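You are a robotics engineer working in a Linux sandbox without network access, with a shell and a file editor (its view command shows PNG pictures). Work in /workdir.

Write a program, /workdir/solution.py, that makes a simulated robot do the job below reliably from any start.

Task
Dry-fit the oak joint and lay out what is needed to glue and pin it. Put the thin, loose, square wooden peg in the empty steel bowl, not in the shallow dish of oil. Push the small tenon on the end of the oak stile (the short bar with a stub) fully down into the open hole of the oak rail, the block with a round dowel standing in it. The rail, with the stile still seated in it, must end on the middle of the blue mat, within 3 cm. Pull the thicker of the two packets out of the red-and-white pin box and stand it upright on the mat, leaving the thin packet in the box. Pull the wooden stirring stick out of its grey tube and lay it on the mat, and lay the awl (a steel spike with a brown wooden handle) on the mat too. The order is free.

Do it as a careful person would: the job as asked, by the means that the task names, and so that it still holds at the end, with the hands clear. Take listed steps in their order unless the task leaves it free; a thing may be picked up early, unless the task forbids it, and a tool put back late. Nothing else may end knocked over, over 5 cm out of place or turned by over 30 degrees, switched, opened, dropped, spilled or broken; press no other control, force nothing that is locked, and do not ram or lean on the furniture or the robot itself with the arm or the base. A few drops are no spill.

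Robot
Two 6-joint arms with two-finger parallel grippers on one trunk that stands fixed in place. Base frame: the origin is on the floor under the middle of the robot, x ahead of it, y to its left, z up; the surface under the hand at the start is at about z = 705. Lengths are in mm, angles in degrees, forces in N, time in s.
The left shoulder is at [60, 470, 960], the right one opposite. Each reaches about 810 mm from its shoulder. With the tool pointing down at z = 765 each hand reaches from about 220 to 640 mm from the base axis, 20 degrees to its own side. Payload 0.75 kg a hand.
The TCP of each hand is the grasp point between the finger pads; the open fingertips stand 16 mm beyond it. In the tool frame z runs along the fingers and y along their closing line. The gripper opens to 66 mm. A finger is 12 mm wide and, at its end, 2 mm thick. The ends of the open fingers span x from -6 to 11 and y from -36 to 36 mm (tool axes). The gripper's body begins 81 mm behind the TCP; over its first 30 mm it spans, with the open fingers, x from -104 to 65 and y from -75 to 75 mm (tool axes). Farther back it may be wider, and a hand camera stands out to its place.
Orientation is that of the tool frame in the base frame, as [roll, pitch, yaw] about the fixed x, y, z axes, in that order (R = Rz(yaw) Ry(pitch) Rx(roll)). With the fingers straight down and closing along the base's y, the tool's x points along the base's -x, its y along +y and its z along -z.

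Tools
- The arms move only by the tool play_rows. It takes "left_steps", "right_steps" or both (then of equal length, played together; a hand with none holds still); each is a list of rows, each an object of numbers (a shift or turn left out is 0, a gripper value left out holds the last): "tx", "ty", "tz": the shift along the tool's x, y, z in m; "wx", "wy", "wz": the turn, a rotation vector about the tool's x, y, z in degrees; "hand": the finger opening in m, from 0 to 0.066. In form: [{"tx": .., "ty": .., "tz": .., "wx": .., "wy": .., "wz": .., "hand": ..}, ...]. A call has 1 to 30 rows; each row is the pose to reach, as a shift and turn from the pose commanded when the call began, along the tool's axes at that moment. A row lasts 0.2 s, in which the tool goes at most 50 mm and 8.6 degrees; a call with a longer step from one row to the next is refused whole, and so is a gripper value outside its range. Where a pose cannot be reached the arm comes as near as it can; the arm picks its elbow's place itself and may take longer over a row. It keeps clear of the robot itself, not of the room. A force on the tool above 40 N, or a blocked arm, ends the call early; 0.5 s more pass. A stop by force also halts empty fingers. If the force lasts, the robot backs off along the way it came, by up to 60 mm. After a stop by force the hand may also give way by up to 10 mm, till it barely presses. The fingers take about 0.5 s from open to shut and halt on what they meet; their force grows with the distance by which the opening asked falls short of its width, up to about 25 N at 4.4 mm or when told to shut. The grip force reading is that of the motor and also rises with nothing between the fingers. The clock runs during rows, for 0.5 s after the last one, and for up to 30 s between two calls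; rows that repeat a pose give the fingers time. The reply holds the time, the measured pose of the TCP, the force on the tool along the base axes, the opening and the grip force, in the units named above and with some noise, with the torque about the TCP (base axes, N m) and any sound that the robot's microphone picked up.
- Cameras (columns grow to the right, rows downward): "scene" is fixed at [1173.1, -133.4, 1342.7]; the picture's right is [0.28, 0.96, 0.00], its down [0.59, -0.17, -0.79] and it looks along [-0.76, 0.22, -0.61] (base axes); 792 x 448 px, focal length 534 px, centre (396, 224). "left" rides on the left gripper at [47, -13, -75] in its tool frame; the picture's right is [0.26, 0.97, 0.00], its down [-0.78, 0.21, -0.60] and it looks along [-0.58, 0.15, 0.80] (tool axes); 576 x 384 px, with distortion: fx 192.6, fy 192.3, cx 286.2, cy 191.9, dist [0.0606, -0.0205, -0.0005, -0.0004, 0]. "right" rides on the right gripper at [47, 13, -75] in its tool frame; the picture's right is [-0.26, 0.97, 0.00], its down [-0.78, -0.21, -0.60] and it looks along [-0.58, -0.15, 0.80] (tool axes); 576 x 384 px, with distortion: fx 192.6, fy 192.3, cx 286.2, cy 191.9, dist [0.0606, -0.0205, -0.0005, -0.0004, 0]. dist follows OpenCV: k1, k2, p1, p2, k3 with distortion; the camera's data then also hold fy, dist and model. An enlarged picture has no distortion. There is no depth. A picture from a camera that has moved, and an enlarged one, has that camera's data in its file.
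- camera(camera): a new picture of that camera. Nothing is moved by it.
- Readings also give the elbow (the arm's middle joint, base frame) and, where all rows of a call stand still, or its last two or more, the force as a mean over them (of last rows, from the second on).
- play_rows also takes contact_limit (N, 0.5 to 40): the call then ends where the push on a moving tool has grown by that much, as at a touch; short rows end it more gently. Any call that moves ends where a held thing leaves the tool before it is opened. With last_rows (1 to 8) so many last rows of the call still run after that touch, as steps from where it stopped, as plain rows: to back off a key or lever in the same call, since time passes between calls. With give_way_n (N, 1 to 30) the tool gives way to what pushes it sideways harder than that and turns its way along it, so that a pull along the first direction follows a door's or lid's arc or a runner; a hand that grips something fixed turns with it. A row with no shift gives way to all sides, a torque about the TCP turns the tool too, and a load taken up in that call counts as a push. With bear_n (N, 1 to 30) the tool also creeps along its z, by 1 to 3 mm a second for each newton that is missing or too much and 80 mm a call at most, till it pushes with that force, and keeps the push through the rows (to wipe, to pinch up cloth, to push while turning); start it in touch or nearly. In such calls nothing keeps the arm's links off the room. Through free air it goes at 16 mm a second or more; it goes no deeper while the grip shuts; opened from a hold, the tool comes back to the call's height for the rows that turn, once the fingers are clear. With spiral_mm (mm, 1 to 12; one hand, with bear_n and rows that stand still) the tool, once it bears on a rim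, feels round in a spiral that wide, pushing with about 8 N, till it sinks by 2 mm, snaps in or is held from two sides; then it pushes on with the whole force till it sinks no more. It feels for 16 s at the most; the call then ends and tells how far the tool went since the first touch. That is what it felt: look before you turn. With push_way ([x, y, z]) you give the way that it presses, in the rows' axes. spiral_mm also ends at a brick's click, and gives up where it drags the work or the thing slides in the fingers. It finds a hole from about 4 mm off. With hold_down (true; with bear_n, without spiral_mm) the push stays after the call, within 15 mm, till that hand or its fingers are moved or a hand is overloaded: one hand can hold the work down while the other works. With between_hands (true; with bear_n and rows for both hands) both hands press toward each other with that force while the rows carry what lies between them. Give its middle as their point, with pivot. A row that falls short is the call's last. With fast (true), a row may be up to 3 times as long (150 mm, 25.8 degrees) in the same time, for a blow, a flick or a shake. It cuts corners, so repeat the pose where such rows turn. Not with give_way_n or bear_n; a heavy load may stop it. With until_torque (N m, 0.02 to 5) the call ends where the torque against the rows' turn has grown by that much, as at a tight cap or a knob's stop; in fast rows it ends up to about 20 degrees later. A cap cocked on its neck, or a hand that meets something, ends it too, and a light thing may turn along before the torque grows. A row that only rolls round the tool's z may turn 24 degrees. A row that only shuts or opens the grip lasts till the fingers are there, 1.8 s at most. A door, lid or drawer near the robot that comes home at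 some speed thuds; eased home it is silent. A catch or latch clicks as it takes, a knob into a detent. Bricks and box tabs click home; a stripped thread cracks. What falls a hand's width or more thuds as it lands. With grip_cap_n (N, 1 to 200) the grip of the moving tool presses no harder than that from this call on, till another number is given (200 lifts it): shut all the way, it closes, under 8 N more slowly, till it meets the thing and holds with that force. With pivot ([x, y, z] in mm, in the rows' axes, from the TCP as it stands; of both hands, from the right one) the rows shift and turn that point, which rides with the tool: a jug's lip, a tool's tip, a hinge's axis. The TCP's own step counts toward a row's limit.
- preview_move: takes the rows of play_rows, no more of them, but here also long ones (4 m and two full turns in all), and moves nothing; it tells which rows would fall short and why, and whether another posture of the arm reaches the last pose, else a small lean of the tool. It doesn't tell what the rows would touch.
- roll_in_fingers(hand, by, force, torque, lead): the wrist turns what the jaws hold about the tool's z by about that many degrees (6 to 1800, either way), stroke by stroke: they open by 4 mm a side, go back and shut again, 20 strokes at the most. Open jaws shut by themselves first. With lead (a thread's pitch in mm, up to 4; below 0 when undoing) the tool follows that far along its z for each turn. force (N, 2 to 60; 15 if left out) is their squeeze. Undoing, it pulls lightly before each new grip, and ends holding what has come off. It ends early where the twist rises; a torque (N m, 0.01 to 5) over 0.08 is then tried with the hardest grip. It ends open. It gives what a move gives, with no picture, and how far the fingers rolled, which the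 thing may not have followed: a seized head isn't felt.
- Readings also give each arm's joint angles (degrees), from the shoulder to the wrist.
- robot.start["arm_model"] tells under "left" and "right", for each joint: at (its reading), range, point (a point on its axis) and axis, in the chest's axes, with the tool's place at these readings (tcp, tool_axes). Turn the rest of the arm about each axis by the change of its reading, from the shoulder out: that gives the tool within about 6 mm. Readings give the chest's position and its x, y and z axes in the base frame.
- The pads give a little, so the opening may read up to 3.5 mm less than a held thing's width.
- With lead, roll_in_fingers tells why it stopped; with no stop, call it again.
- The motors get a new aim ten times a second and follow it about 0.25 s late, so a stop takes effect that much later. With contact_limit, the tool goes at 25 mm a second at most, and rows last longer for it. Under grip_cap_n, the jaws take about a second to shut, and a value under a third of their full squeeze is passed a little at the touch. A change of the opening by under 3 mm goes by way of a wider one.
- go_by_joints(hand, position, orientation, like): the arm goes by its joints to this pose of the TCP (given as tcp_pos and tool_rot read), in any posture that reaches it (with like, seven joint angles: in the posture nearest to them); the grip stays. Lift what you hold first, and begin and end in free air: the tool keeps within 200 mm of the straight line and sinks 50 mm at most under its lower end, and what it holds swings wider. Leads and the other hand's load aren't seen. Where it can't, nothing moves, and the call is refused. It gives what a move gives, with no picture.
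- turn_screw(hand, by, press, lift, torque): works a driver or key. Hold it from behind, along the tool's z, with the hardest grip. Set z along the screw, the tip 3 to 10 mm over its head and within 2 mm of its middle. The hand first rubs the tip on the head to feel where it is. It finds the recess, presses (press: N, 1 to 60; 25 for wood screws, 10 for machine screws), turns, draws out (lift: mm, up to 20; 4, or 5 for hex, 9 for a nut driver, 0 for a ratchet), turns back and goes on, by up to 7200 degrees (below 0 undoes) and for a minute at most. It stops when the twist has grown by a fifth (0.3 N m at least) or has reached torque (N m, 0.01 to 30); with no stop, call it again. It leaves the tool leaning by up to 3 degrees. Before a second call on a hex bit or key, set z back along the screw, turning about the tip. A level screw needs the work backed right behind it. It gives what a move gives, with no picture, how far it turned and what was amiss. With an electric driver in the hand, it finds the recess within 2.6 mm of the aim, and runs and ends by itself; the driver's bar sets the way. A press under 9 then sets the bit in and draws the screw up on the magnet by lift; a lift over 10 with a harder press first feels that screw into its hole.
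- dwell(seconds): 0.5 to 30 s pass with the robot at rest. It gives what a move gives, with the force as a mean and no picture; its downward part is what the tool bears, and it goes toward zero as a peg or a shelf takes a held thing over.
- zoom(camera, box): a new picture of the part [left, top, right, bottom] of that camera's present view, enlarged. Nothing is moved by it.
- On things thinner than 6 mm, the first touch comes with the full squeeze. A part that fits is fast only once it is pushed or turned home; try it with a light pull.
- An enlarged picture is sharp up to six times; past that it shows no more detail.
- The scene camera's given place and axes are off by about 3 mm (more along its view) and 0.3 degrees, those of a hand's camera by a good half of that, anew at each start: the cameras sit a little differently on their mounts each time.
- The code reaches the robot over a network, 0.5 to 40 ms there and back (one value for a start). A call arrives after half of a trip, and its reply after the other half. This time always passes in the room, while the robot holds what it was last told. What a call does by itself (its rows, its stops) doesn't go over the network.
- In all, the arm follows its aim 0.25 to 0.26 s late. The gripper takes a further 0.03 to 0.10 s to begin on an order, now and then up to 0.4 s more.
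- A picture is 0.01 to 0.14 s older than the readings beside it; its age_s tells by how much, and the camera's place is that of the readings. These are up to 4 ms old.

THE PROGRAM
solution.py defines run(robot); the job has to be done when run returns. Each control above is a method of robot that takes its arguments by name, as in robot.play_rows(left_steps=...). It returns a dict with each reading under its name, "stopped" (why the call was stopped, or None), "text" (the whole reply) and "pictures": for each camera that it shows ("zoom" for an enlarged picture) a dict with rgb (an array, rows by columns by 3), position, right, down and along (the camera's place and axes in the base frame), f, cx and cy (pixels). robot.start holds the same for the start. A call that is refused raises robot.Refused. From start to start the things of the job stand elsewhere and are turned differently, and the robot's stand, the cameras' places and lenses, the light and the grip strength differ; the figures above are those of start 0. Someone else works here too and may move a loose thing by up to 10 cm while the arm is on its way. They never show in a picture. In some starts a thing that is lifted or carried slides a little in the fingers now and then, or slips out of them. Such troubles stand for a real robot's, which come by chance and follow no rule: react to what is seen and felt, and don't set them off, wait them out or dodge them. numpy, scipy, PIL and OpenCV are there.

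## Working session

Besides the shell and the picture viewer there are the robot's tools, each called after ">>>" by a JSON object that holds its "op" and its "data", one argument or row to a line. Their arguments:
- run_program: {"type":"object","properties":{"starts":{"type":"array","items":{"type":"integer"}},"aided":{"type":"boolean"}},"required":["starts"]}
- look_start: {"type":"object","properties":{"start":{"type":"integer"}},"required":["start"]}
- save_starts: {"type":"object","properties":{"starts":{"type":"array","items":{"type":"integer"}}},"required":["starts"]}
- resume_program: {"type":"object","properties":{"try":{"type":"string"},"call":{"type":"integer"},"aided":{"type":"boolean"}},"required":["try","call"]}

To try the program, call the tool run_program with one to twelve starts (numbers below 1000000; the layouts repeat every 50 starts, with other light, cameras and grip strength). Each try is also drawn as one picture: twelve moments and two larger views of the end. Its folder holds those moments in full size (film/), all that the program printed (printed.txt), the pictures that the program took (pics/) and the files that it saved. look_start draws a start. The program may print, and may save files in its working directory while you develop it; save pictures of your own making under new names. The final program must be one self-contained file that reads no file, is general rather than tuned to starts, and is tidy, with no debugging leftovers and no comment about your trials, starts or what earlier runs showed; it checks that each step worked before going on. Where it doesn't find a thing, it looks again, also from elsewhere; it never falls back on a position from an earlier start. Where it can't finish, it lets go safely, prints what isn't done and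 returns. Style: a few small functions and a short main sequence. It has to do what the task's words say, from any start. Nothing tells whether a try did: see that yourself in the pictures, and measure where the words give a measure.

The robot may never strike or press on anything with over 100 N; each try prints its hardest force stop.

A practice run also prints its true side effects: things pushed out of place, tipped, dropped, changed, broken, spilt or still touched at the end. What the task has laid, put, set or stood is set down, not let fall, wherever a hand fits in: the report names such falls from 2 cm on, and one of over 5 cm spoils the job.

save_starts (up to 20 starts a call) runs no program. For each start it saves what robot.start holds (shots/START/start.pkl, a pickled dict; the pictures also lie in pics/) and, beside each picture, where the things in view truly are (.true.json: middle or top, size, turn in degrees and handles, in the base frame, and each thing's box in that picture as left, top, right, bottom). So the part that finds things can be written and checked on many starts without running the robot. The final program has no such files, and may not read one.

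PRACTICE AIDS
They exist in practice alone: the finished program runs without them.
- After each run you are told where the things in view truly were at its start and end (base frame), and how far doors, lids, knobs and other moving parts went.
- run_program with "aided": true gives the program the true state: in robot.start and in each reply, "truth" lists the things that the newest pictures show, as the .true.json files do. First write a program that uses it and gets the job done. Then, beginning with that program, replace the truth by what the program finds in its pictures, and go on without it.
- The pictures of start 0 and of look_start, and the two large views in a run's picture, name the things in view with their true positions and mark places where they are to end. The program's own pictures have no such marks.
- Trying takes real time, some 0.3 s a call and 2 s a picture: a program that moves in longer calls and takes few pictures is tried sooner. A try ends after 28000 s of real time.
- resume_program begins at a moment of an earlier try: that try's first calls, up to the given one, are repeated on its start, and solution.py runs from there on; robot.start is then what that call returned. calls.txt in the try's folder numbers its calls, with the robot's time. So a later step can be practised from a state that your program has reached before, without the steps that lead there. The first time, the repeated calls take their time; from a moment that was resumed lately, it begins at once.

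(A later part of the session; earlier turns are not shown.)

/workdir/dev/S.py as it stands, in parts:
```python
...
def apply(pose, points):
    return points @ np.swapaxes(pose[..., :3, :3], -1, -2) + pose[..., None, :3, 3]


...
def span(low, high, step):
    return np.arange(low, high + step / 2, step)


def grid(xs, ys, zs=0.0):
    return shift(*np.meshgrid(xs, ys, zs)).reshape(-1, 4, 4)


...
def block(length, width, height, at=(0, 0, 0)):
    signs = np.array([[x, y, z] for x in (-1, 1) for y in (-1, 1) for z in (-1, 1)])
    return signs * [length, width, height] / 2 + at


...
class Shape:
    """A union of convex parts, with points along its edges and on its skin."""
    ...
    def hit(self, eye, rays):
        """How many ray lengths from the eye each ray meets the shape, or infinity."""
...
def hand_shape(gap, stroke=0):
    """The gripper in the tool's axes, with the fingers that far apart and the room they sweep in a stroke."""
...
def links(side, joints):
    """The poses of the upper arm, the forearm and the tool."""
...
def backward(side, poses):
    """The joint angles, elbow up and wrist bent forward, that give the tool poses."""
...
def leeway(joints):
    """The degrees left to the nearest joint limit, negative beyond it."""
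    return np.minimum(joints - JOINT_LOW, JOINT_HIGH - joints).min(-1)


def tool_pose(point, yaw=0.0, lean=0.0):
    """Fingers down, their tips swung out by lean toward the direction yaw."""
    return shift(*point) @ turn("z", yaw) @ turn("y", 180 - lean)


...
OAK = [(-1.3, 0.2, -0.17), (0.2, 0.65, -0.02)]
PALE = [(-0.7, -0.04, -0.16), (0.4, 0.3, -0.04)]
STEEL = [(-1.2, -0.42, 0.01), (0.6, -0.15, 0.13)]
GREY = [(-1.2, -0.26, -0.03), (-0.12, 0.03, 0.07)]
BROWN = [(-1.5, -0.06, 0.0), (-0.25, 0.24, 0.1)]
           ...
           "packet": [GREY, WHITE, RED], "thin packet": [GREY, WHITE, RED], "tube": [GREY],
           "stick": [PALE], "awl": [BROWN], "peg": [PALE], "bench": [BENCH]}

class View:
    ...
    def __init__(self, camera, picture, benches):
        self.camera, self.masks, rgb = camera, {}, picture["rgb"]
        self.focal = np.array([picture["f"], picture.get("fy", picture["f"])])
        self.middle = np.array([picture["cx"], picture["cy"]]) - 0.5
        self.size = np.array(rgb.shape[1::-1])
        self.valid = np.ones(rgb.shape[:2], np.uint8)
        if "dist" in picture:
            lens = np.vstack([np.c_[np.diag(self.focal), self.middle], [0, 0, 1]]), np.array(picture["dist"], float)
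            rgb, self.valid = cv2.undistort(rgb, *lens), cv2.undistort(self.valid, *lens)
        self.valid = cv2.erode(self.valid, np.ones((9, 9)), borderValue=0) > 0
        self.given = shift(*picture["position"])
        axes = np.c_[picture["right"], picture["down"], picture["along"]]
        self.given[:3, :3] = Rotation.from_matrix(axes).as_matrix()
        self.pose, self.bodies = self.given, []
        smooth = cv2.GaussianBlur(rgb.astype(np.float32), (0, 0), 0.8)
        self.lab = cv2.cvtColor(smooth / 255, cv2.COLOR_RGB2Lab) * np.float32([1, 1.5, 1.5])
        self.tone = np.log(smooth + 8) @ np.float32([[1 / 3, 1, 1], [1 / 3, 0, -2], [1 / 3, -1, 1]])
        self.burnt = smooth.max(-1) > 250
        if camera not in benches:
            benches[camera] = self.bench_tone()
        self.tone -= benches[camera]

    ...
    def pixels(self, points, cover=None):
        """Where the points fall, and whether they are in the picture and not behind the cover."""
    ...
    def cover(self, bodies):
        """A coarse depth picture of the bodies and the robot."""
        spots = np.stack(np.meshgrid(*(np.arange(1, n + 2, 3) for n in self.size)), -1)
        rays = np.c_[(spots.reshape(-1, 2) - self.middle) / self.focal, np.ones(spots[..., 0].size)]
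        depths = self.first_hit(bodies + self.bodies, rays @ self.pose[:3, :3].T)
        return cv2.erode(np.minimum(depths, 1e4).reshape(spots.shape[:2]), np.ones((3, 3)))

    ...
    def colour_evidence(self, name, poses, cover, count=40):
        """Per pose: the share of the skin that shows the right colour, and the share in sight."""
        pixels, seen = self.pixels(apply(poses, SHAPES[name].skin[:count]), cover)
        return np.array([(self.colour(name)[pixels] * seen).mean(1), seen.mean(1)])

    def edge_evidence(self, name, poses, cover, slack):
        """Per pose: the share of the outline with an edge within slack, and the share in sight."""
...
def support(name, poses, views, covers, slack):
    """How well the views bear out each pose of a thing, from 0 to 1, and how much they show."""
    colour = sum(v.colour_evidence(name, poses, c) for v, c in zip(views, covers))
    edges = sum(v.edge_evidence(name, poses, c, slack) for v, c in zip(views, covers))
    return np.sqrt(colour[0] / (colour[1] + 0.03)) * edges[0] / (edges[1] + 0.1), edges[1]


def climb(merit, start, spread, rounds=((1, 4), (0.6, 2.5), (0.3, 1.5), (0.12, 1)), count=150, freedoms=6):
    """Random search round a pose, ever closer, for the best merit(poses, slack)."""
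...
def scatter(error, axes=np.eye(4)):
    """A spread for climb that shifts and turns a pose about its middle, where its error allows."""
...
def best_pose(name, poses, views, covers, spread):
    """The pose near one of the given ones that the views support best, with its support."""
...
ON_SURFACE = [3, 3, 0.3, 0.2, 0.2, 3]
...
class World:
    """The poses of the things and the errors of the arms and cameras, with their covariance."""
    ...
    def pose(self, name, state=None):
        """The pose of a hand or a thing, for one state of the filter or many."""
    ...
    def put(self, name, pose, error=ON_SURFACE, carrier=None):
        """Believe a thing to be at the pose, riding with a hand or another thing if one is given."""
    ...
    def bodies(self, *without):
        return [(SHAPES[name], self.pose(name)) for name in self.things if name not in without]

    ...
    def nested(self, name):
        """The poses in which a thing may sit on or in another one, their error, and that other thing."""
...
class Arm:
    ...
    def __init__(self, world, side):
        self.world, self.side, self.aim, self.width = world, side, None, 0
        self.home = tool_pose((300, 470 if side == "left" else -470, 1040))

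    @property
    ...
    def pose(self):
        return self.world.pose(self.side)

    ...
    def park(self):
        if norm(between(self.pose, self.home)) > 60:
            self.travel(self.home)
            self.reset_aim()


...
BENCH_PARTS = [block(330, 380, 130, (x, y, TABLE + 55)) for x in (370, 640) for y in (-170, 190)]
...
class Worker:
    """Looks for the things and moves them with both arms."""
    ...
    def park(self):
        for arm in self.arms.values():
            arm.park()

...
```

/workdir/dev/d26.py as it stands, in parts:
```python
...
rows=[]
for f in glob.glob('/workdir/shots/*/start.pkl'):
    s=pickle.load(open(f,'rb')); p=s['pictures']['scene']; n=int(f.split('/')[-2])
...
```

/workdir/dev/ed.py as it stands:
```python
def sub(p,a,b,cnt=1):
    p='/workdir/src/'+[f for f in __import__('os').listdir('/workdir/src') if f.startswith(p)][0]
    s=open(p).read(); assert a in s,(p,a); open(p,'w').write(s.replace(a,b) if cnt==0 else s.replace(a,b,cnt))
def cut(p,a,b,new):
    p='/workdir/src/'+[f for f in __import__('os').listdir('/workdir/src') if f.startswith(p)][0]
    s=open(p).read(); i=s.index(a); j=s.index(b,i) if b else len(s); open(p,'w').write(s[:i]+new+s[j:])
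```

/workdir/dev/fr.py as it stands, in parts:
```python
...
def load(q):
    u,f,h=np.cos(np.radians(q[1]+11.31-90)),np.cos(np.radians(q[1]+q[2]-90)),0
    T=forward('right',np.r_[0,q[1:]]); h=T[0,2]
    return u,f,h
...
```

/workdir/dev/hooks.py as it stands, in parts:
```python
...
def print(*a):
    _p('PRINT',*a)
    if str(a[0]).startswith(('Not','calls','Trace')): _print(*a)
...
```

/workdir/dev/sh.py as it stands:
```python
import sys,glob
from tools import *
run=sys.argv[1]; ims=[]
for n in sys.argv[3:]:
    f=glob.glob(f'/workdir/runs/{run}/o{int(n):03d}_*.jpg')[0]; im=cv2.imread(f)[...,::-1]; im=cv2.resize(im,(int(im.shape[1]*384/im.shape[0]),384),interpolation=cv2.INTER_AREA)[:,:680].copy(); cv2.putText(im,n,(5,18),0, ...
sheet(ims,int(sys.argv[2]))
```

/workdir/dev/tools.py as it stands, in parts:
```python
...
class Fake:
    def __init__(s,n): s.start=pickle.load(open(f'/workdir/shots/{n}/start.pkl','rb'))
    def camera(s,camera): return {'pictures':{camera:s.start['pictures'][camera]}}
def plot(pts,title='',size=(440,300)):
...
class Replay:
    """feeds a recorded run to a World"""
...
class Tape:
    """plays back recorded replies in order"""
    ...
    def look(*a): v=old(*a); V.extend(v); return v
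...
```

View /workdir/pics/z.png

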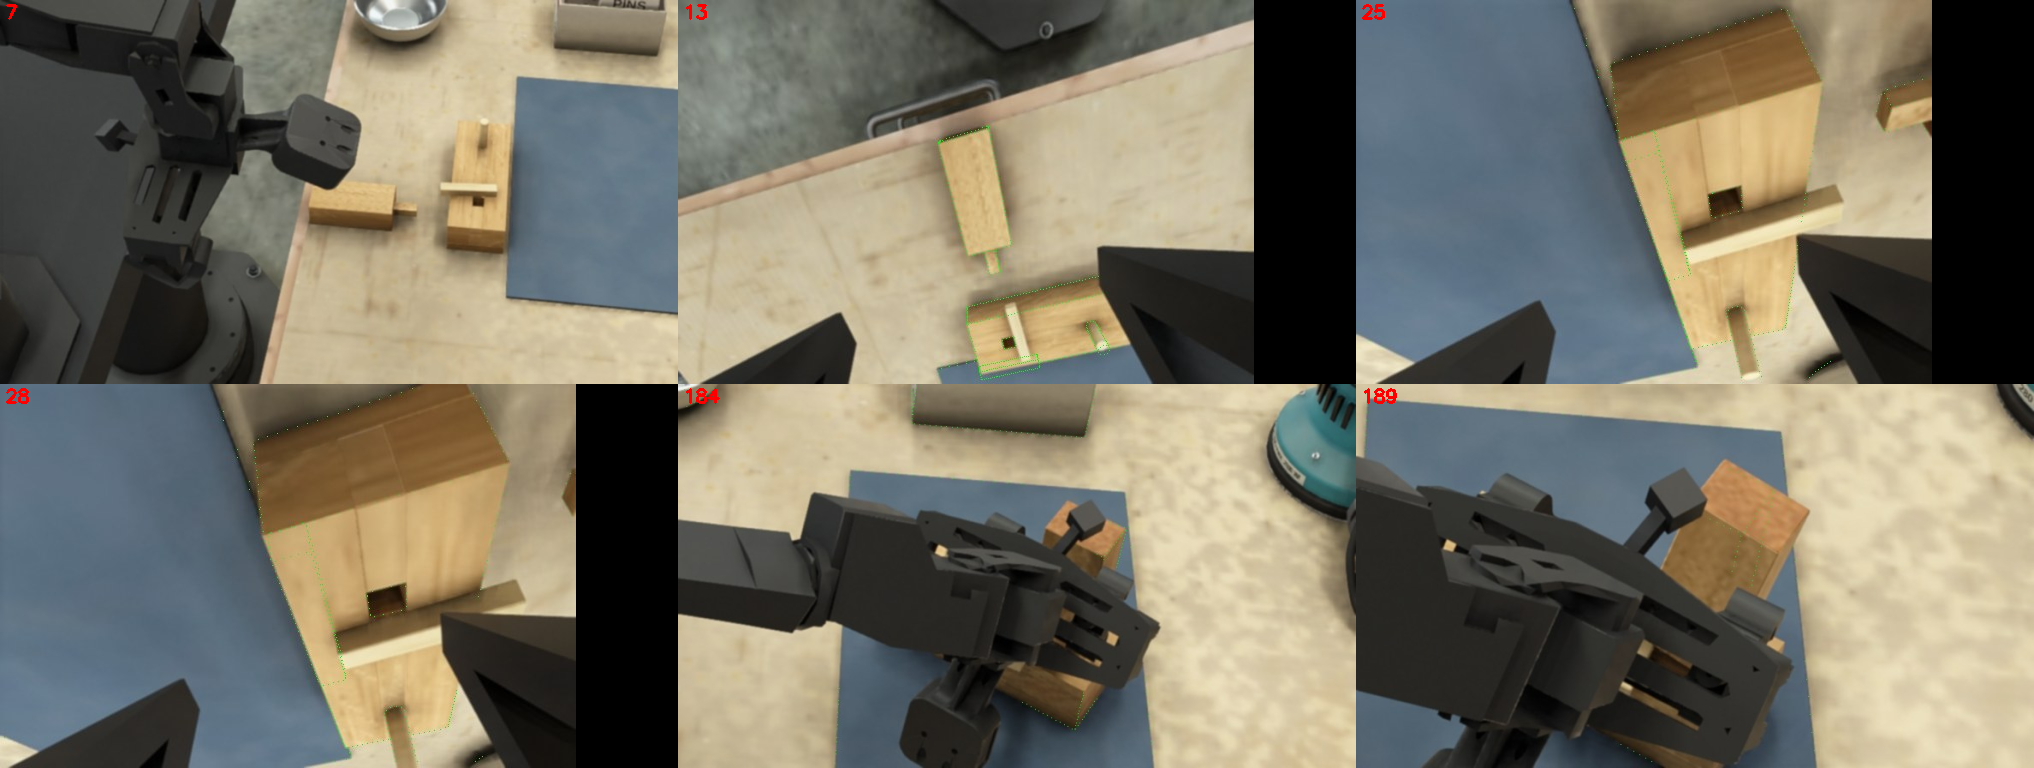

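```bash
cd /workdir/dev; export OMP_NUM_THREADS=1 OPENBLAS_NUM_THREADS=1; cat > d27.py <<'EOF'
# peg from the first four scene views
from tools import *
import sys,S
ims=[]
for run in sys.argv[1:]:
    T=Tape(run); W=Worker(T); w=W.world; W.park()
    V=w.look(*(("scene",p) for p in BENCH_PARTS))
    pickle.dump((V,T.truth,w.state,w.benches),open(f'/tmp/v_{run}.pkl','wb'))
EOF
R=$(ls ../runs | grep "^01[45689]"); echo $R | xargs -n 16 -P 2 python3 d27.py; cat > d28.py <<'EOF'
from tools import *
import sys,S
for run in sys.argv[1:]:
    V,truth,_,_=pickle.load(open(f'/tmp/v_{run}.pkl','rb')); w=World(Replay(run))
    covers=[v.cover([]) for v in V]
    s,R=climb(lambda P,k:support('rail',P,V,covers,k)[0],truth['rail'],scatter(ON_SURFACE),((3,7),(2,5),(1,3),(.5,2),(.2,1)),300)
    w.put('rail',R); covers=[v.cover(w.bodies()) for v in V]
    P0=R@inv(truth['rail'])@truth['peg']
    s0,P0=climb(lambda P,k:support('peg',P,V,covers,k)[0],P0,scatter(ON_SURFACE),((.5,2),(.2,1)),300)
    c=sum(v.colour_evidence('peg',P0[None],cv) for v,cv in zip(V,covers))[:,0]; e=sum(v.edge_evidence('peg',P0[None],cv,1) for v,cv in zip(V,covers))[:,0];e4=sum(v.edge_evidence('peg',P0[None],cv,4) for v,cv in zip(V,covers))[:,0]
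    (poses,err,car),=w.nested('peg'); t=time.time(); s1,P=best_pose('peg',poses,V,covers,scatter(err)); t=time.time()-t
    wrong=poses[norm((poses-P0)[:,:2,3],axis=1)>20]; s2,P2=best_pose('peg',wrong,V,covers,scatter(err))
    print(f'{run} rail {s:.2f} true {s0:.2f} col {c[0]/(c[1]+1e-6):.2f} edge {e[0]/(e[1]+1e-6):.2f} edge4 {e4[0]/(e4[1]+1e-6):.2f} | found {s1:.2f} {norm((P-P0)[:3,3]):.0f} {t:.1f}s | rival {s2:.2f} {norm((P2-P0)[:3,3]):.0f}',flush=True)
EOF
echo $R | xargs -n 16 -P 2 python3 d28.py | sort
```

```text
014_start0 rail 0.81 true 0.77 col 0.95 edge 0.90 edge4 0.89 | found 0.78 0 1.5s | rival 0.52 73
014_start10 rail 0.75 true 0.73 col 0.97 edge 0.78 edge4 0.82 | found 0.73 0 1.4s | rival 0.57 10
014_start13 rail 0.78 true 0.69 col 0.95 edge 0.78 edge4 0.81 | found 0.67 0 1.4s | rival 0.32 35
014_start15 rail 0.76 true 0.78 col 0.94 edge 0.84 edge4 0.89 | found 0.77 1 1.5s | rival 0.58 10
014_start18 rail 0.77 true 0.74 col 0.91 edge 0.81 edge4 0.83 | found 0.71 0 1.6s | rival 0.55 10
014_start2 rail 0.78 true 0.65 col 0.79 edge 0.76 edge4 0.88 | found 0.65 1 1.5s | rival 0.46 10
015_start18 rail 0.77 true 0.74 col 0.92 edge 0.80 edge4 0.84 | found 0.72 0 1.5s | rival 0.55 10
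015_start21 rail 0.74 true 0.63 col 0.82 edge 0.72 edge4 0.74 | found 0.63 0 1.5s | rival 0.34 57
015_start30 rail 0.76 true 0.65 col 0.83 edge 0.76 edge4 0.85 | found 0.63 0 1.5s | rival 0.43 10
015_start39 rail 0.78 true 0.83 col 0.95 edge 0.89 edge4 0.91 | found 0.82 1 1.5s | rival 0.62 11
015_start5 rail 0.76 true 0.69 col 0.90 edge 0.75 edge4 0.86 | found 0.67 0 1.5s | rival 0.53 11
015_start8 rail 0.77 true 0.76 col 0.95 edge 0.82 edge4 0.82 | found 0.76 1 1.6s | rival 0.60 10
016_start51 rail 0.75 true 0.72 col 0.92 edge 0.78 edge4 0.77 | found 0.73 0 1.5s | rival 0.54 8
016_start54 rail 0.78 true 0.80 col 0.95 edge 0.86 edge4 0.85 | found 0.80 1 1.6s | rival 0.58 102
016_start56 rail 0.75 true 0.76 col 0.97 edge 0.81 edge4 0.82 | found 0.75 0 1.6s | rival 0.60 10
016_start59 rail 0.71 true 0.65 col 0.83 edge 0.76 edge4 0.77 | found 0.62 0 1.5s | rival 0.42 11
016_start66 rail 0.75 true 0.61 col 0.71 edge 0.75 edge4 0.78 | found 0.62 1 1.5s | rival 0.46 12
016_start67 rail 0.78 true 0.62 col 0.81 edge 0.72 edge4 0.78 | found 0.64 1 1.4s | rival 0.43 46
016_start82 rail 0.76 true 0.83 col 0.95 edge 0.89 edge4 0.85 | found 0.82 0 1.5s | rival 0.62 11
016_start85 rail 0.76 true 0.76 col 0.93 edge 0.82 edge4 0.83 | found 0.75 0 1.5s | rival 0.57 10
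018_start106 rail 0.78 true 0.67 col 0.84 edge 0.76 edge4 0.83 | found 0.63 1 1.5s | rival 0.49 38
018_start109 rail 0.79 true 0.77 col 0.97 edge 0.89 edge4 0.94 | found 0.78 1 1.5s | rival 0.53 103
018_start66 rail 0.75 true 0.61 col 0.71 edge 0.75 edge4 0.78 | found 0.63 0 1.5s | rival 0.45 13
018_start67 rail 0.78 true 0.62 col 0.81 edge 0.72 edge4 0.78 | found 0.64 1 1.6s | rival 0.43 46
019_start53 rail 0.76 true 0.66 col 0.78 edge 0.77 edge4 0.85 | found 0.67 1 1.5s | rival 0.56 50
019_start57 rail 0.79 true 0.80 col 0.96 edge 0.86 edge4 0.85 | found 0.80 1 1.4s | rival 0.61 9
019_start61 rail 0.77 true 0.56 col 0.61 edge 0.75 edge4 0.76 | found 0.63 38 1.5s | rival 0.64 39
019_start62 rail 0.00 true 0.00 col 0.00 edge 0.00 edge4 0.00 | found 0.00 8 1.5s | rival 0.00 91
019_start64 rail 0.74 true 0.65 col 0.90 edge 0.71 edge4 0.81 | found 0.64 1 1.6s | rival 0.49 10
019_start69 rail 0.79 true 0.81 col 0.95 edge 0.89 edge4 0.88 | found 0.80 1 1.5s | rival 0.66 11
019_start70 rail 0.77 true 0.82 col 0.97 edge 0.87 edge4 0.82 | found 0.82 1 1.5s | rival 0.63 10
019_start72 rail 0.75 true 0.61 col 0.58 edge 0.85 edge4 0.82 | found 0.64 39 1.4s | rival 0.64 39
```

```bash
cd /workdir/dev; export OMP_NUM_THREADS=1 OPENBLAS_NUM_THREADS=1; cat > d29.py <<'EOF'
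from tools import *
import sys,S
np.set_printoptions(precision=2)
for run in sys.argv[1:]:
    V,truth,_,_=pickle.load(open(f'/tmp/v_{run}.pkl','rb')); w=World(Replay(run))
    covers=[v.cover([]) for v in V]
    s,R=climb(lambda P,k:support('rail',P,V,covers,k)[0],truth['rail'],scatter(ON_SURFACE),((3,7),(2,5),(1,3),(.5,2),(.2,1)),300)
    if s<.5: continue
    w.put('rail',R); covers=[v.cover(w.bodies()) for v in V]
    P0=R@inv(truth['rail'])@truth['peg']
    s0,P0=climb(lambda P,k:support('peg',P,V,covers,k)[0],P0,scatter(ON_SURFACE),((.5,2),(.2,1)),300)
    def tone(pts):
        o=[]
        for v in V:
            px,seen=v.pixels(pts); o.append(v.tone[px][seen])
        return np.median(np.vstack(o),0)
    top=grid(span(-25,25,2),(-1,0,1),5)[:,:3,3]; sg=np.sign(apply(inv(P0),V[0].pose[None,:3,3])[0,1]); side=grid(span(-25,25,2),sg*5,(-1,0,1))[:,:3,3]
    print(run,'top',tone(apply(P0,top)),'side',tone(apply(P0,side)),'rail',tone(apply(R,grid(span(-5,20,2),span(-20,20,4),20)[:,:3,3])),V[0].burnt.mean().round(2),flush=True)
EOF
R=$(ls ../runs | grep "^01[45689]"); echo $R | xargs -n 16 -P 2 python3 d29.py | sort
```

```text
014_start0 top [ 0.05  0.07 -0.06] side [-0.34  0.2  -0.06] rail [-0.16  0.33 -0.1 ] 0.0
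014_start10 top [ 0.14  0.07 -0.07] side [-0.16  0.18 -0.08] rail [-0.1   0.33 -0.09] 0.0
014_start13 top [ 0.08  0.08 -0.07] side [-0.24  0.18 -0.07] rail [-0.14  0.33 -0.08] 0.0
014_start15 top [-0.    0.11 -0.08] side [-0.53  0.24 -0.08] rail [-0.21  0.35 -0.09] 0.0
014_start18 top [ 0.13  0.02 -0.07] side [-0.34  0.21 -0.09] rail [-0.06  0.29 -0.1 ] 0.01
014_start2 top [ 0.09  0.09 -0.08] side [-0.7   0.37 -0.11] rail [-0.13  0.34 -0.09] 0.0
015_start18 top [ 0.13  0.02 -0.07] side [-0.34  0.21 -0.09] rail [-0.06  0.29 -0.1 ] 0.01
015_start21 top [ 0.13  0.07 -0.07] side [-0.6   0.34 -0.13] rail [-0.08  0.33 -0.1 ] 0.0
015_start30 top [ 0.03  0.11 -0.08] side [-0.5   0.29 -0.11] rail [-0.19  0.37 -0.1 ] 0.0
015_start39 top [ 0.06  0.1  -0.07] side [-0.29  0.19 -0.06] rail [-0.18  0.35 -0.09] 0.0
015_start5 top [ 0.1   0.06 -0.06] side [-0.41  0.23 -0.09] rail [-0.09  0.31 -0.1 ] 0.01
015_start8 top [ 0.03  0.1  -0.08] side [-0.35  0.17 -0.07] rail [-0.21  0.36 -0.08] 0.0
016_start51 top [ 0.12  0.07 -0.06] side [-0.38  0.26 -0.1 ] rail [-0.1   0.32 -0.08] 0.0
016_start54 top [ 0.12  0.05 -0.05] side [-0.1   0.17 -0.08] rail [-0.08  0.3  -0.1 ] 0.0
016_start56 top [ 0.11  0.08 -0.07] side [-0.26  0.17 -0.07] rail [-0.1   0.33 -0.08] 0.0
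016_start59 top [ 0.09  0.08 -0.08] side [-0.53  0.36 -0.1 ] rail [-0.15  0.36 -0.1 ] 0.0
016_start66 top [ 0.19  0.05 -0.08] side [-0.75  0.44 -0.14] rail [-0.02  0.3  -0.09] 0.0
016_start67 top [ 0.09  0.04 -0.06] side [-0.61  0.39 -0.12] rail [-0.11  0.32 -0.11] 0.02
016_start82 top [ 0.11  0.09 -0.08] side [-0.24  0.21 -0.08] rail [-0.13  0.35 -0.09] 0.0
016_start85 top [ 0.1   0.1  -0.09] side [-0.28  0.23 -0.08] rail [-0.13  0.36 -0.1 ] 0.01
018_start106 top [ 0.08 -0.05 -0.15] side [-0.51  0.26 -0.1 ] rail [-0.08  0.26 -0.12] 0.1
018_start109 top [ 0.07  0.05 -0.05] side [-0.29  0.24 -0.07] rail [-0.15  0.32 -0.11] 0.0
018_start66 top [ 0.19  0.05 -0.08] side [-0.75  0.44 -0.14] rail [-0.01  0.3  -0.09] 0.0
018_start67 top [ 0.09  0.04 -0.06] side [-0.61  0.39 -0.12] rail [-0.11  0.32 -0.11] 0.02
019_start53 top [ 0.11  0.05 -0.06] side [-0.68  0.4  -0.14] rail [-0.07  0.3  -0.1 ] 0.01
019_start57 top [ 0.09  0.08 -0.07] side [-0.27  0.18 -0.06] rail [-0.14  0.34 -0.08] 0.0
019_start61 top [ 0.13  0.04 -0.06] side [-0.79  0.35 -0.09] rail [-0.08  0.29 -0.07] 0.01
019_start64 top [ 0.1   0.08 -0.07] side [-0.49  0.26 -0.1 ] rail [-0.11  0.31 -0.08] 0.0
019_start69 top [ 0.15  0.05 -0.06] side [-0.15  0.22 -0.07] rail [-0.03  0.29 -0.08] 0.01
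019_start70 top [ 0.12  0.07 -0.08] side [-0.24  0.19 -0.07] rail [-0.1   0.34 -0.09] 0.0
019_start72 top [ 0.12  0.   -0.04] side [-0.83  0.45 -0.13] rail [-0.06  0.27 -0.09] 0.0
```

```bash
cd /workdir/dev; python3 sh.py 019_start62 3 7 12 13 17 34 36
```

```text
(no output)
```

View /workdir/pics/z.png

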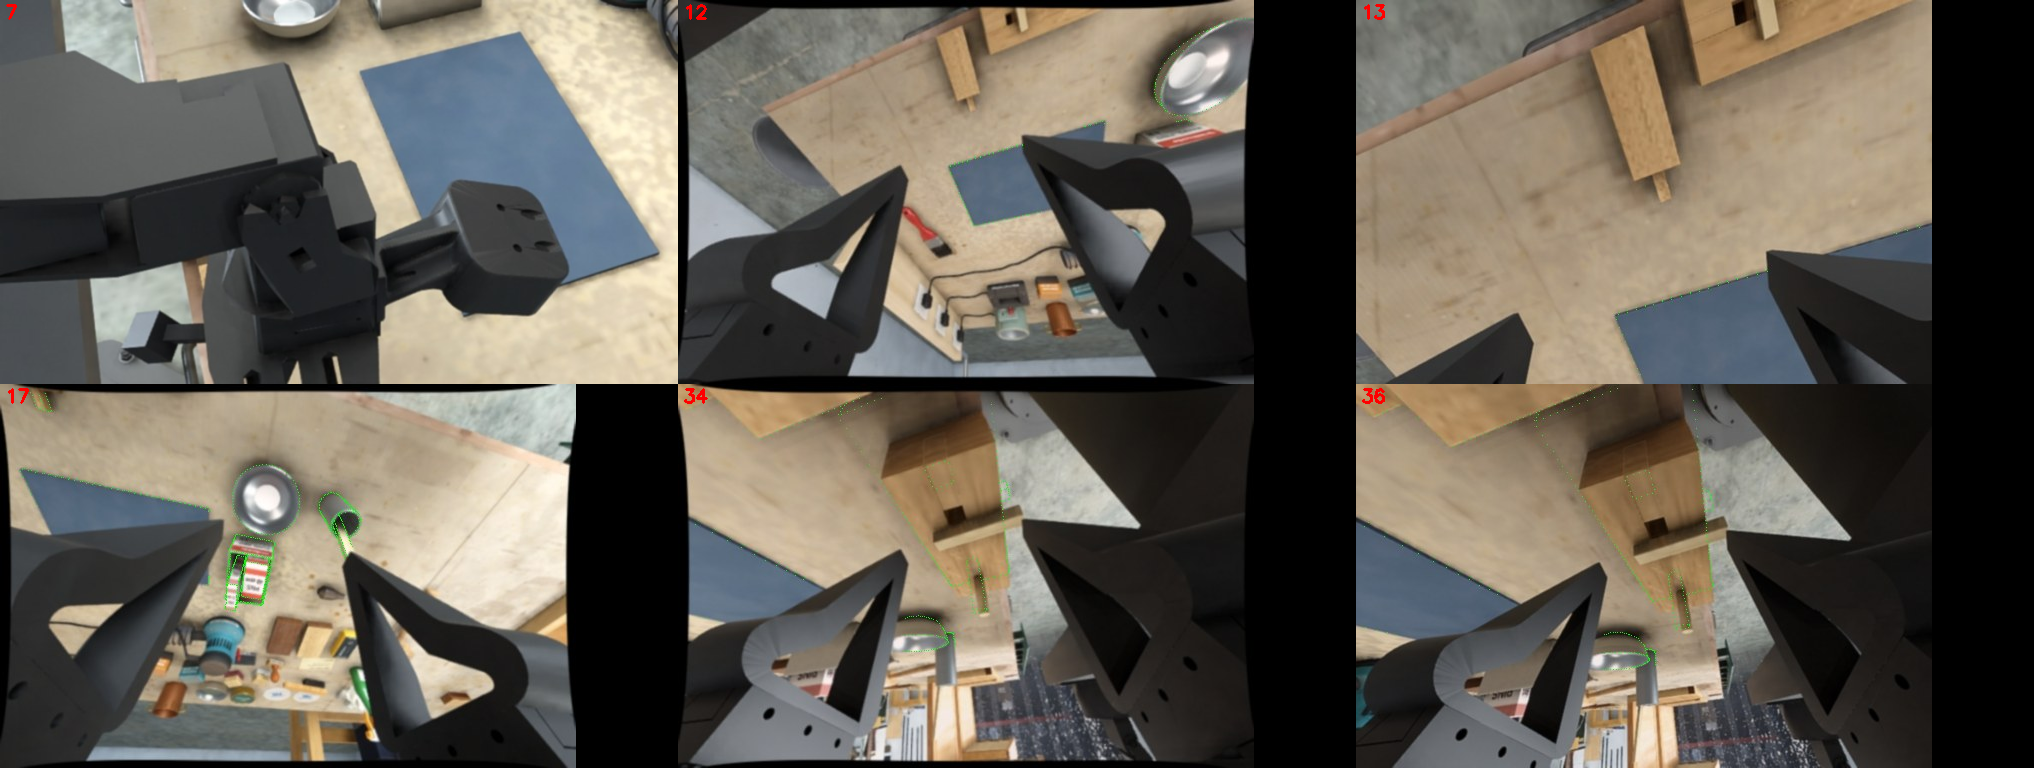

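```bash
cd /workdir/dev; export OMP_NUM_THREADS=1 OPENBLAS_NUM_THREADS=1; cat > d30.py <<'EOF'
from tools import *
cams={}
for f in glob.glob('/workdir/shots/*/start.pkl')+glob.glob('/workdir/runs/01[4-9]*/start.pkl'):
    cams[f.split('/')[-2].split('start')[-1]]=np.array(pickle.load(open(f,'rb'))['pictures']['scene']['position'])
P=grid(span(240,720,20),span(-320,420,20),(705,780))[:,:3,3]
FAT=Shape(block(400,110,110,(150,0,0)),spacing=50)
for side,sg in(('right',-1),('left',1)):
  for name,(pt,yaw,lean) in dict(now=((300,470,1040),0,0),a=((220,320,1040),-45,0),b=((150,250,1040),-70,0),b0=((150,250,1040),0,0),c=((100,230,1040),-80,0),d=((230,640,1040),45,0),e=((170,230,1000),-65,0),f=((190,200,1040),-65,0)).items():
    T=tool_pose((pt[0],sg*pt[1],pt[2]),sg*yaw,lean); q=backward(side,T); u,fo,t=links(side,q)
    B=[(FAT,u),(FAT,fo),(hand_shape(66),t)]; sh={}
    for n,eye in cams.items():
        d=np.min([s.hit(apply(inv(p),eye[None])[0],(P-eye)@p[:3,:3]) for s,p in B],0); sh[n]=(d<1).mean()
    v=np.array(list(sh.values())); print(side,name,q,f'leeway {leeway(q):.0f}',(v>.005).sum(),'of',len(v),[(n,round(float(sh[n]),2)) for n in sorted(sh,key=lambda n:-sh[n])[:5]],'elbow',fo[:3,3])
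EOF
python3 d30.py
```

```text
right now [  0.  -22.5 116.4   0.   86.1   0. ] leeway 34 6 of 74 [('62', 0.54), ('100', 0.07), ('61', 0.06), ('72', 0.05), ('36', 0.02)] elbow [   0.7 -470.  1260.1]
right a [ 43.2 -26.5 119.5   0.   87.   -1.8] leeway 33 2 of 74 [('62', 0.12), ('3', 0.02), ('108', 0.0), ('102', 0.0), ('106', 0.0)] elbow [   1.4 -524.9 1255.2]
right b [ 67.8 -22.9 116.7   0.   86.2  -2.2] leeway 34 0 of 74 [('3', 0.0), ('108', 0.0), ('102', 0.0), ('106', 0.0), ('39', 0.0)] elbow [  36.7 -527.1 1259.6]
right b0 [ 67.8 -22.9 116.7  -0.   86.2  67.8] leeway 34 0 of 74 [('3', 0.0), ('108', 0.0), ('102', 0.0), ('106', 0.0), ('39', 0.0)] elbow [  36.7 -527.1 1259.6]
right c [ 80.5 -21.8 115.9  -0.   86.    0.5] leeway 34 0 of 74 [('3', 0.0), ('108', 0.0), ('102', 0.0), ('106', 0.0), ('39', 0.0)] elbow [  50.8 -525.2 1260.7]
right d [-45.  -22.4 116.3   0.   86.1  -0. ] leeway 34 0 of 74 [('3', 0.0), ('108', 0.0), ('102', 0.0), ('106', 0.0), ('39', 0.0)] elbow [  18.4 -428.4 1260.2]
right e [ 65.4 -16.7 119.2  -0.   77.5   0.4] leeway 42 0 of 74 [('3', 0.0), ('108', 0.0), ('102', 0.0), ('106', 0.0), ('39', 0.0)] elbow [  48.  -496.3 1264.5]
right f [ 64.3 -11.2 106.2   0.   85.   -0.7] leeway 35 1 of 74 [('62', 0.01), ('3', 0.0), ('108', 0.0), ('102', 0.0), ('106', 0.0)] elbow [  60.4 -469.3 1265.9]
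left now [ -0.  -22.5 116.4  -0.   86.1  -0. ] leeway 34 4 of 74 [('1', 0.13), ('105', 0.02), ('24', 0.01), ('6', 0.01), ('103', 0.0)] elbow [   0.7  470.  1260.1]
left a [ 43.2 -26.5 119.5   0.   87.   -1.8] leeway 33 0 of 74 [('3', 0.0), ('108', 0.0), ('102', 0.0), ('106', 0.0), ('39', 0.0)] elbow [   1.4  524.9 1255.2]
left b [ 67.8 -22.9 116.7   0.   86.2  -2.2] leeway 34 0 of 74 [('3', 0.0), ('108', 0.0), ('102', 0.0), ('106', 0.0), ('39', 0.0)] elbow [  36.7  527.1 1259.6]
left b0 [ 67.8 -22.9 116.7  -0.   86.2  67.8] leeway 34 0 of 74 [('3', 0.0), ('108', 0.0), ('102', 0.0), ('106', 0.0), ('39', 0.0)] elbow [  36.7  527.1 1259.6]
left c [ 80.5 -21.8 115.9  -0.   86.    0.5] leeway 34 0 of 74 [('3', 0.0), ('108', 0.0), ('102', 0.0), ('106', 0.0), ('39', 0.0)] elbow [  50.8  525.2 1260.7]
left d [-45.  -22.4 116.3   0.   86.1  -0. ] leeway 34 0 of 74 [('3', 0.0), ('108', 0.0), ('102', 0.0), ('106', 0.0), ('39', 0.0)] elbow [  18.4  428.4 1260.2]
left e [ 65.4 -16.7 119.2  -0.   77.5   0.4] leeway 42 0 of 74 [('3', 0.0), ('108', 0.0), ('102', 0.0), ('106', 0.0), ('39', 0.0)] elbow [  48.   496.3 1264.5]
left f [ 64.3 -11.2 106.2   0.   85.   -0.7] leeway 35 0 of 74 [('3', 0.0), ('108', 0.0), ('102', 0.0), ('106', 0.0), ('39', 0.0)] elbow [  60.4  469.3 1265.9]
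```

```bash
cd /workdir/dev; cp -r ../src src_bak3; cat > e_tmp.py <<'EOF'
from ed import *
sub('s4','''        self.home = tool_pose((300, 470 if side == "left" else -470, 1040))
''','''        self.home = tool_pose((150, 250, 1040), -70) if side == "left" else tool_pose((150, -250, 1040), 70)
''')
sub('s2','''PALE = [(-0.7, -0.04, -0.16), (0.4, 0.3, -0.04)]
''','''PALE = [(-0.3, -0.06, -0.16), (0.4, 0.21, -0.04)]
SHADED_PALE = [(-0.9, -0.04, -0.16), (-0.3, 0.45, -0.04)]
''')
sub('s2','"stick": [PALE], "awl": [BROWN], "peg": [PALE],','"stick": [PALE, SHADED_PALE], "awl": [BROWN], "peg": [PALE, SHADED_PALE],')
EOF
python3 e_tmp.py; export OMP_NUM_THREADS=1 OPENBLAS_NUM_THREADS=1; python3 -c "import tools"; sed -i 's/; w=World(Replay(run))$/; w=World(Replay(run)); [v.masks.clear() for v in V]/' d28.py;  R=$(ls ../runs | grep "^01[45689]"); echo $R | xargs -n 16 -P 2 python3 d28.py | sort | cut -c1-130
```

```text
014_start0 rail 0.81 true 0.78 col 0.97 edge 0.90 edge4 0.90 | found 0.80 0 1.5s | rival 0.62 12
014_start10 rail 0.75 true 0.74 col 0.99 edge 0.78 edge4 0.81 | found 0.74 1 1.4s | rival 0.57 11
014_start13 rail 0.78 true 0.71 col 1.00 edge 0.79 edge4 0.75 | found 0.71 1 1.4s | rival 0.52 10
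014_start15 rail 0.76 true 0.81 col 1.00 edge 0.85 edge4 0.91 | found 0.81 0 1.3s | rival 0.65 10
014_start18 rail 0.77 true 0.78 col 0.99 edge 0.81 edge4 0.83 | found 0.76 1 1.4s | rival 0.53 14
014_start2 rail 0.78 true 0.75 col 0.98 edge 0.79 edge4 0.84 | found 0.74 0 1.4s | rival 0.55 11
015_start18 rail 0.77 true 0.78 col 0.99 edge 0.81 edge4 0.83 | found 0.76 0 1.4s | rival 0.56 12
015_start21 rail 0.74 true 0.71 col 1.00 edge 0.73 edge4 0.73 | found 0.71 0 1.3s | rival 0.52 11
015_start30 rail 0.76 true 0.71 col 0.97 edge 0.77 edge4 0.84 | found 0.70 1 1.3s | rival 0.52 9
015_start39 rail 0.78 true 0.83 col 0.96 edge 0.89 edge4 0.90 | found 0.83 0 1.3s | rival 0.63 10
015_start5 rail 0.76 true 0.72 col 0.96 edge 0.76 edge4 0.82 | found 0.72 0 1.4s | rival 0.57 7
015_start8 rail 0.77 true 0.79 col 0.99 edge 0.83 edge4 0.81 | found 0.78 0 1.3s | rival 0.64 10
016_start51 rail 0.75 true 0.74 col 0.97 edge 0.78 edge4 0.77 | found 0.74 1 1.4s | rival 0.51 11
016_start54 rail 0.78 true 0.79 col 0.93 edge 0.87 edge4 0.86 | found 0.79 1 1.3s | rival 0.62 10
016_start56 rail 0.75 true 0.78 col 0.99 edge 0.81 edge4 0.80 | found 0.76 0 1.3s | rival 0.62 9
016_start59 rail 0.71 true 0.71 col 0.98 edge 0.76 edge4 0.81 | found 0.71 0 1.3s | rival 0.51 10
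016_start66 rail 0.75 true 0.69 col 0.92 edge 0.74 edge4 0.77 | found 0.70 1 1.5s | rival 0.59 51
016_start67 rail 0.78 true 0.72 col 0.95 edge 0.77 edge4 0.77 | found 0.70 0 1.4s | rival 0.50 10
016_start82 rail 0.76 true 0.84 col 0.98 edge 0.89 edge4 0.84 | found 0.85 0 1.4s | rival 0.64 10
016_start85 rail 0.76 true 0.77 col 0.96 edge 0.81 edge4 0.82 | found 0.76 1 1.3s | rival 0.58 9
018_start106 rail 0.78 true 0.72 col 0.93 edge 0.78 edge4 0.85 | found 0.72 0 1.4s | rival 0.54 11
018_start109 rail 0.79 true 0.81 col 1.00 edge 0.91 edge4 0.87 | found 0.80 0 1.4s | rival 0.64 11
018_start66 rail 0.75 true 0.70 col 0.93 edge 0.74 edge4 0.72 | found 0.70 0 1.4s | rival 0.59 51
018_start67 rail 0.78 true 0.72 col 0.95 edge 0.77 edge4 0.77 | found 0.70 0 1.4s | rival 0.50 10
019_start53 rail 0.76 true 0.74 col 0.95 edge 0.80 edge4 0.84 | found 0.73 0 1.3s | rival 0.56 13
019_start57 rail 0.79 true 0.81 col 0.99 edge 0.85 edge4 0.85 | found 0.81 0 1.3s | rival 0.62 9
019_start61 rail 0.77 true 0.61 col 0.72 edge 0.76 edge4 0.77 | found 0.64 1 1.3s | rival 0.59 83
019_start62 rail 0.00 true 0.00 col 0.00 edge 0.00 edge4 0.00 | found 0.00 8 1.4s | rival 0.00 91
019_start64 rail 0.74 true 0.71 col 0.99 edge 0.73 edge4 0.76 | found 0.71 0 1.4s | rival 0.59 52
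019_start69 rail 0.79 true 0.81 col 0.97 edge 0.88 edge4 0.85 | found 0.81 0 1.3s | rival 0.64 11
019_start70 rail 0.77 true 0.82 col 0.97 edge 0.86 edge4 0.86 | found 0.83 1 1.3s | rival 0.65 9
019_start72 rail 0.75 true 0.73 col 0.82 edge 0.85 edge4 0.83 | found 0.69 1 1.3s | rival 0.54 13
```

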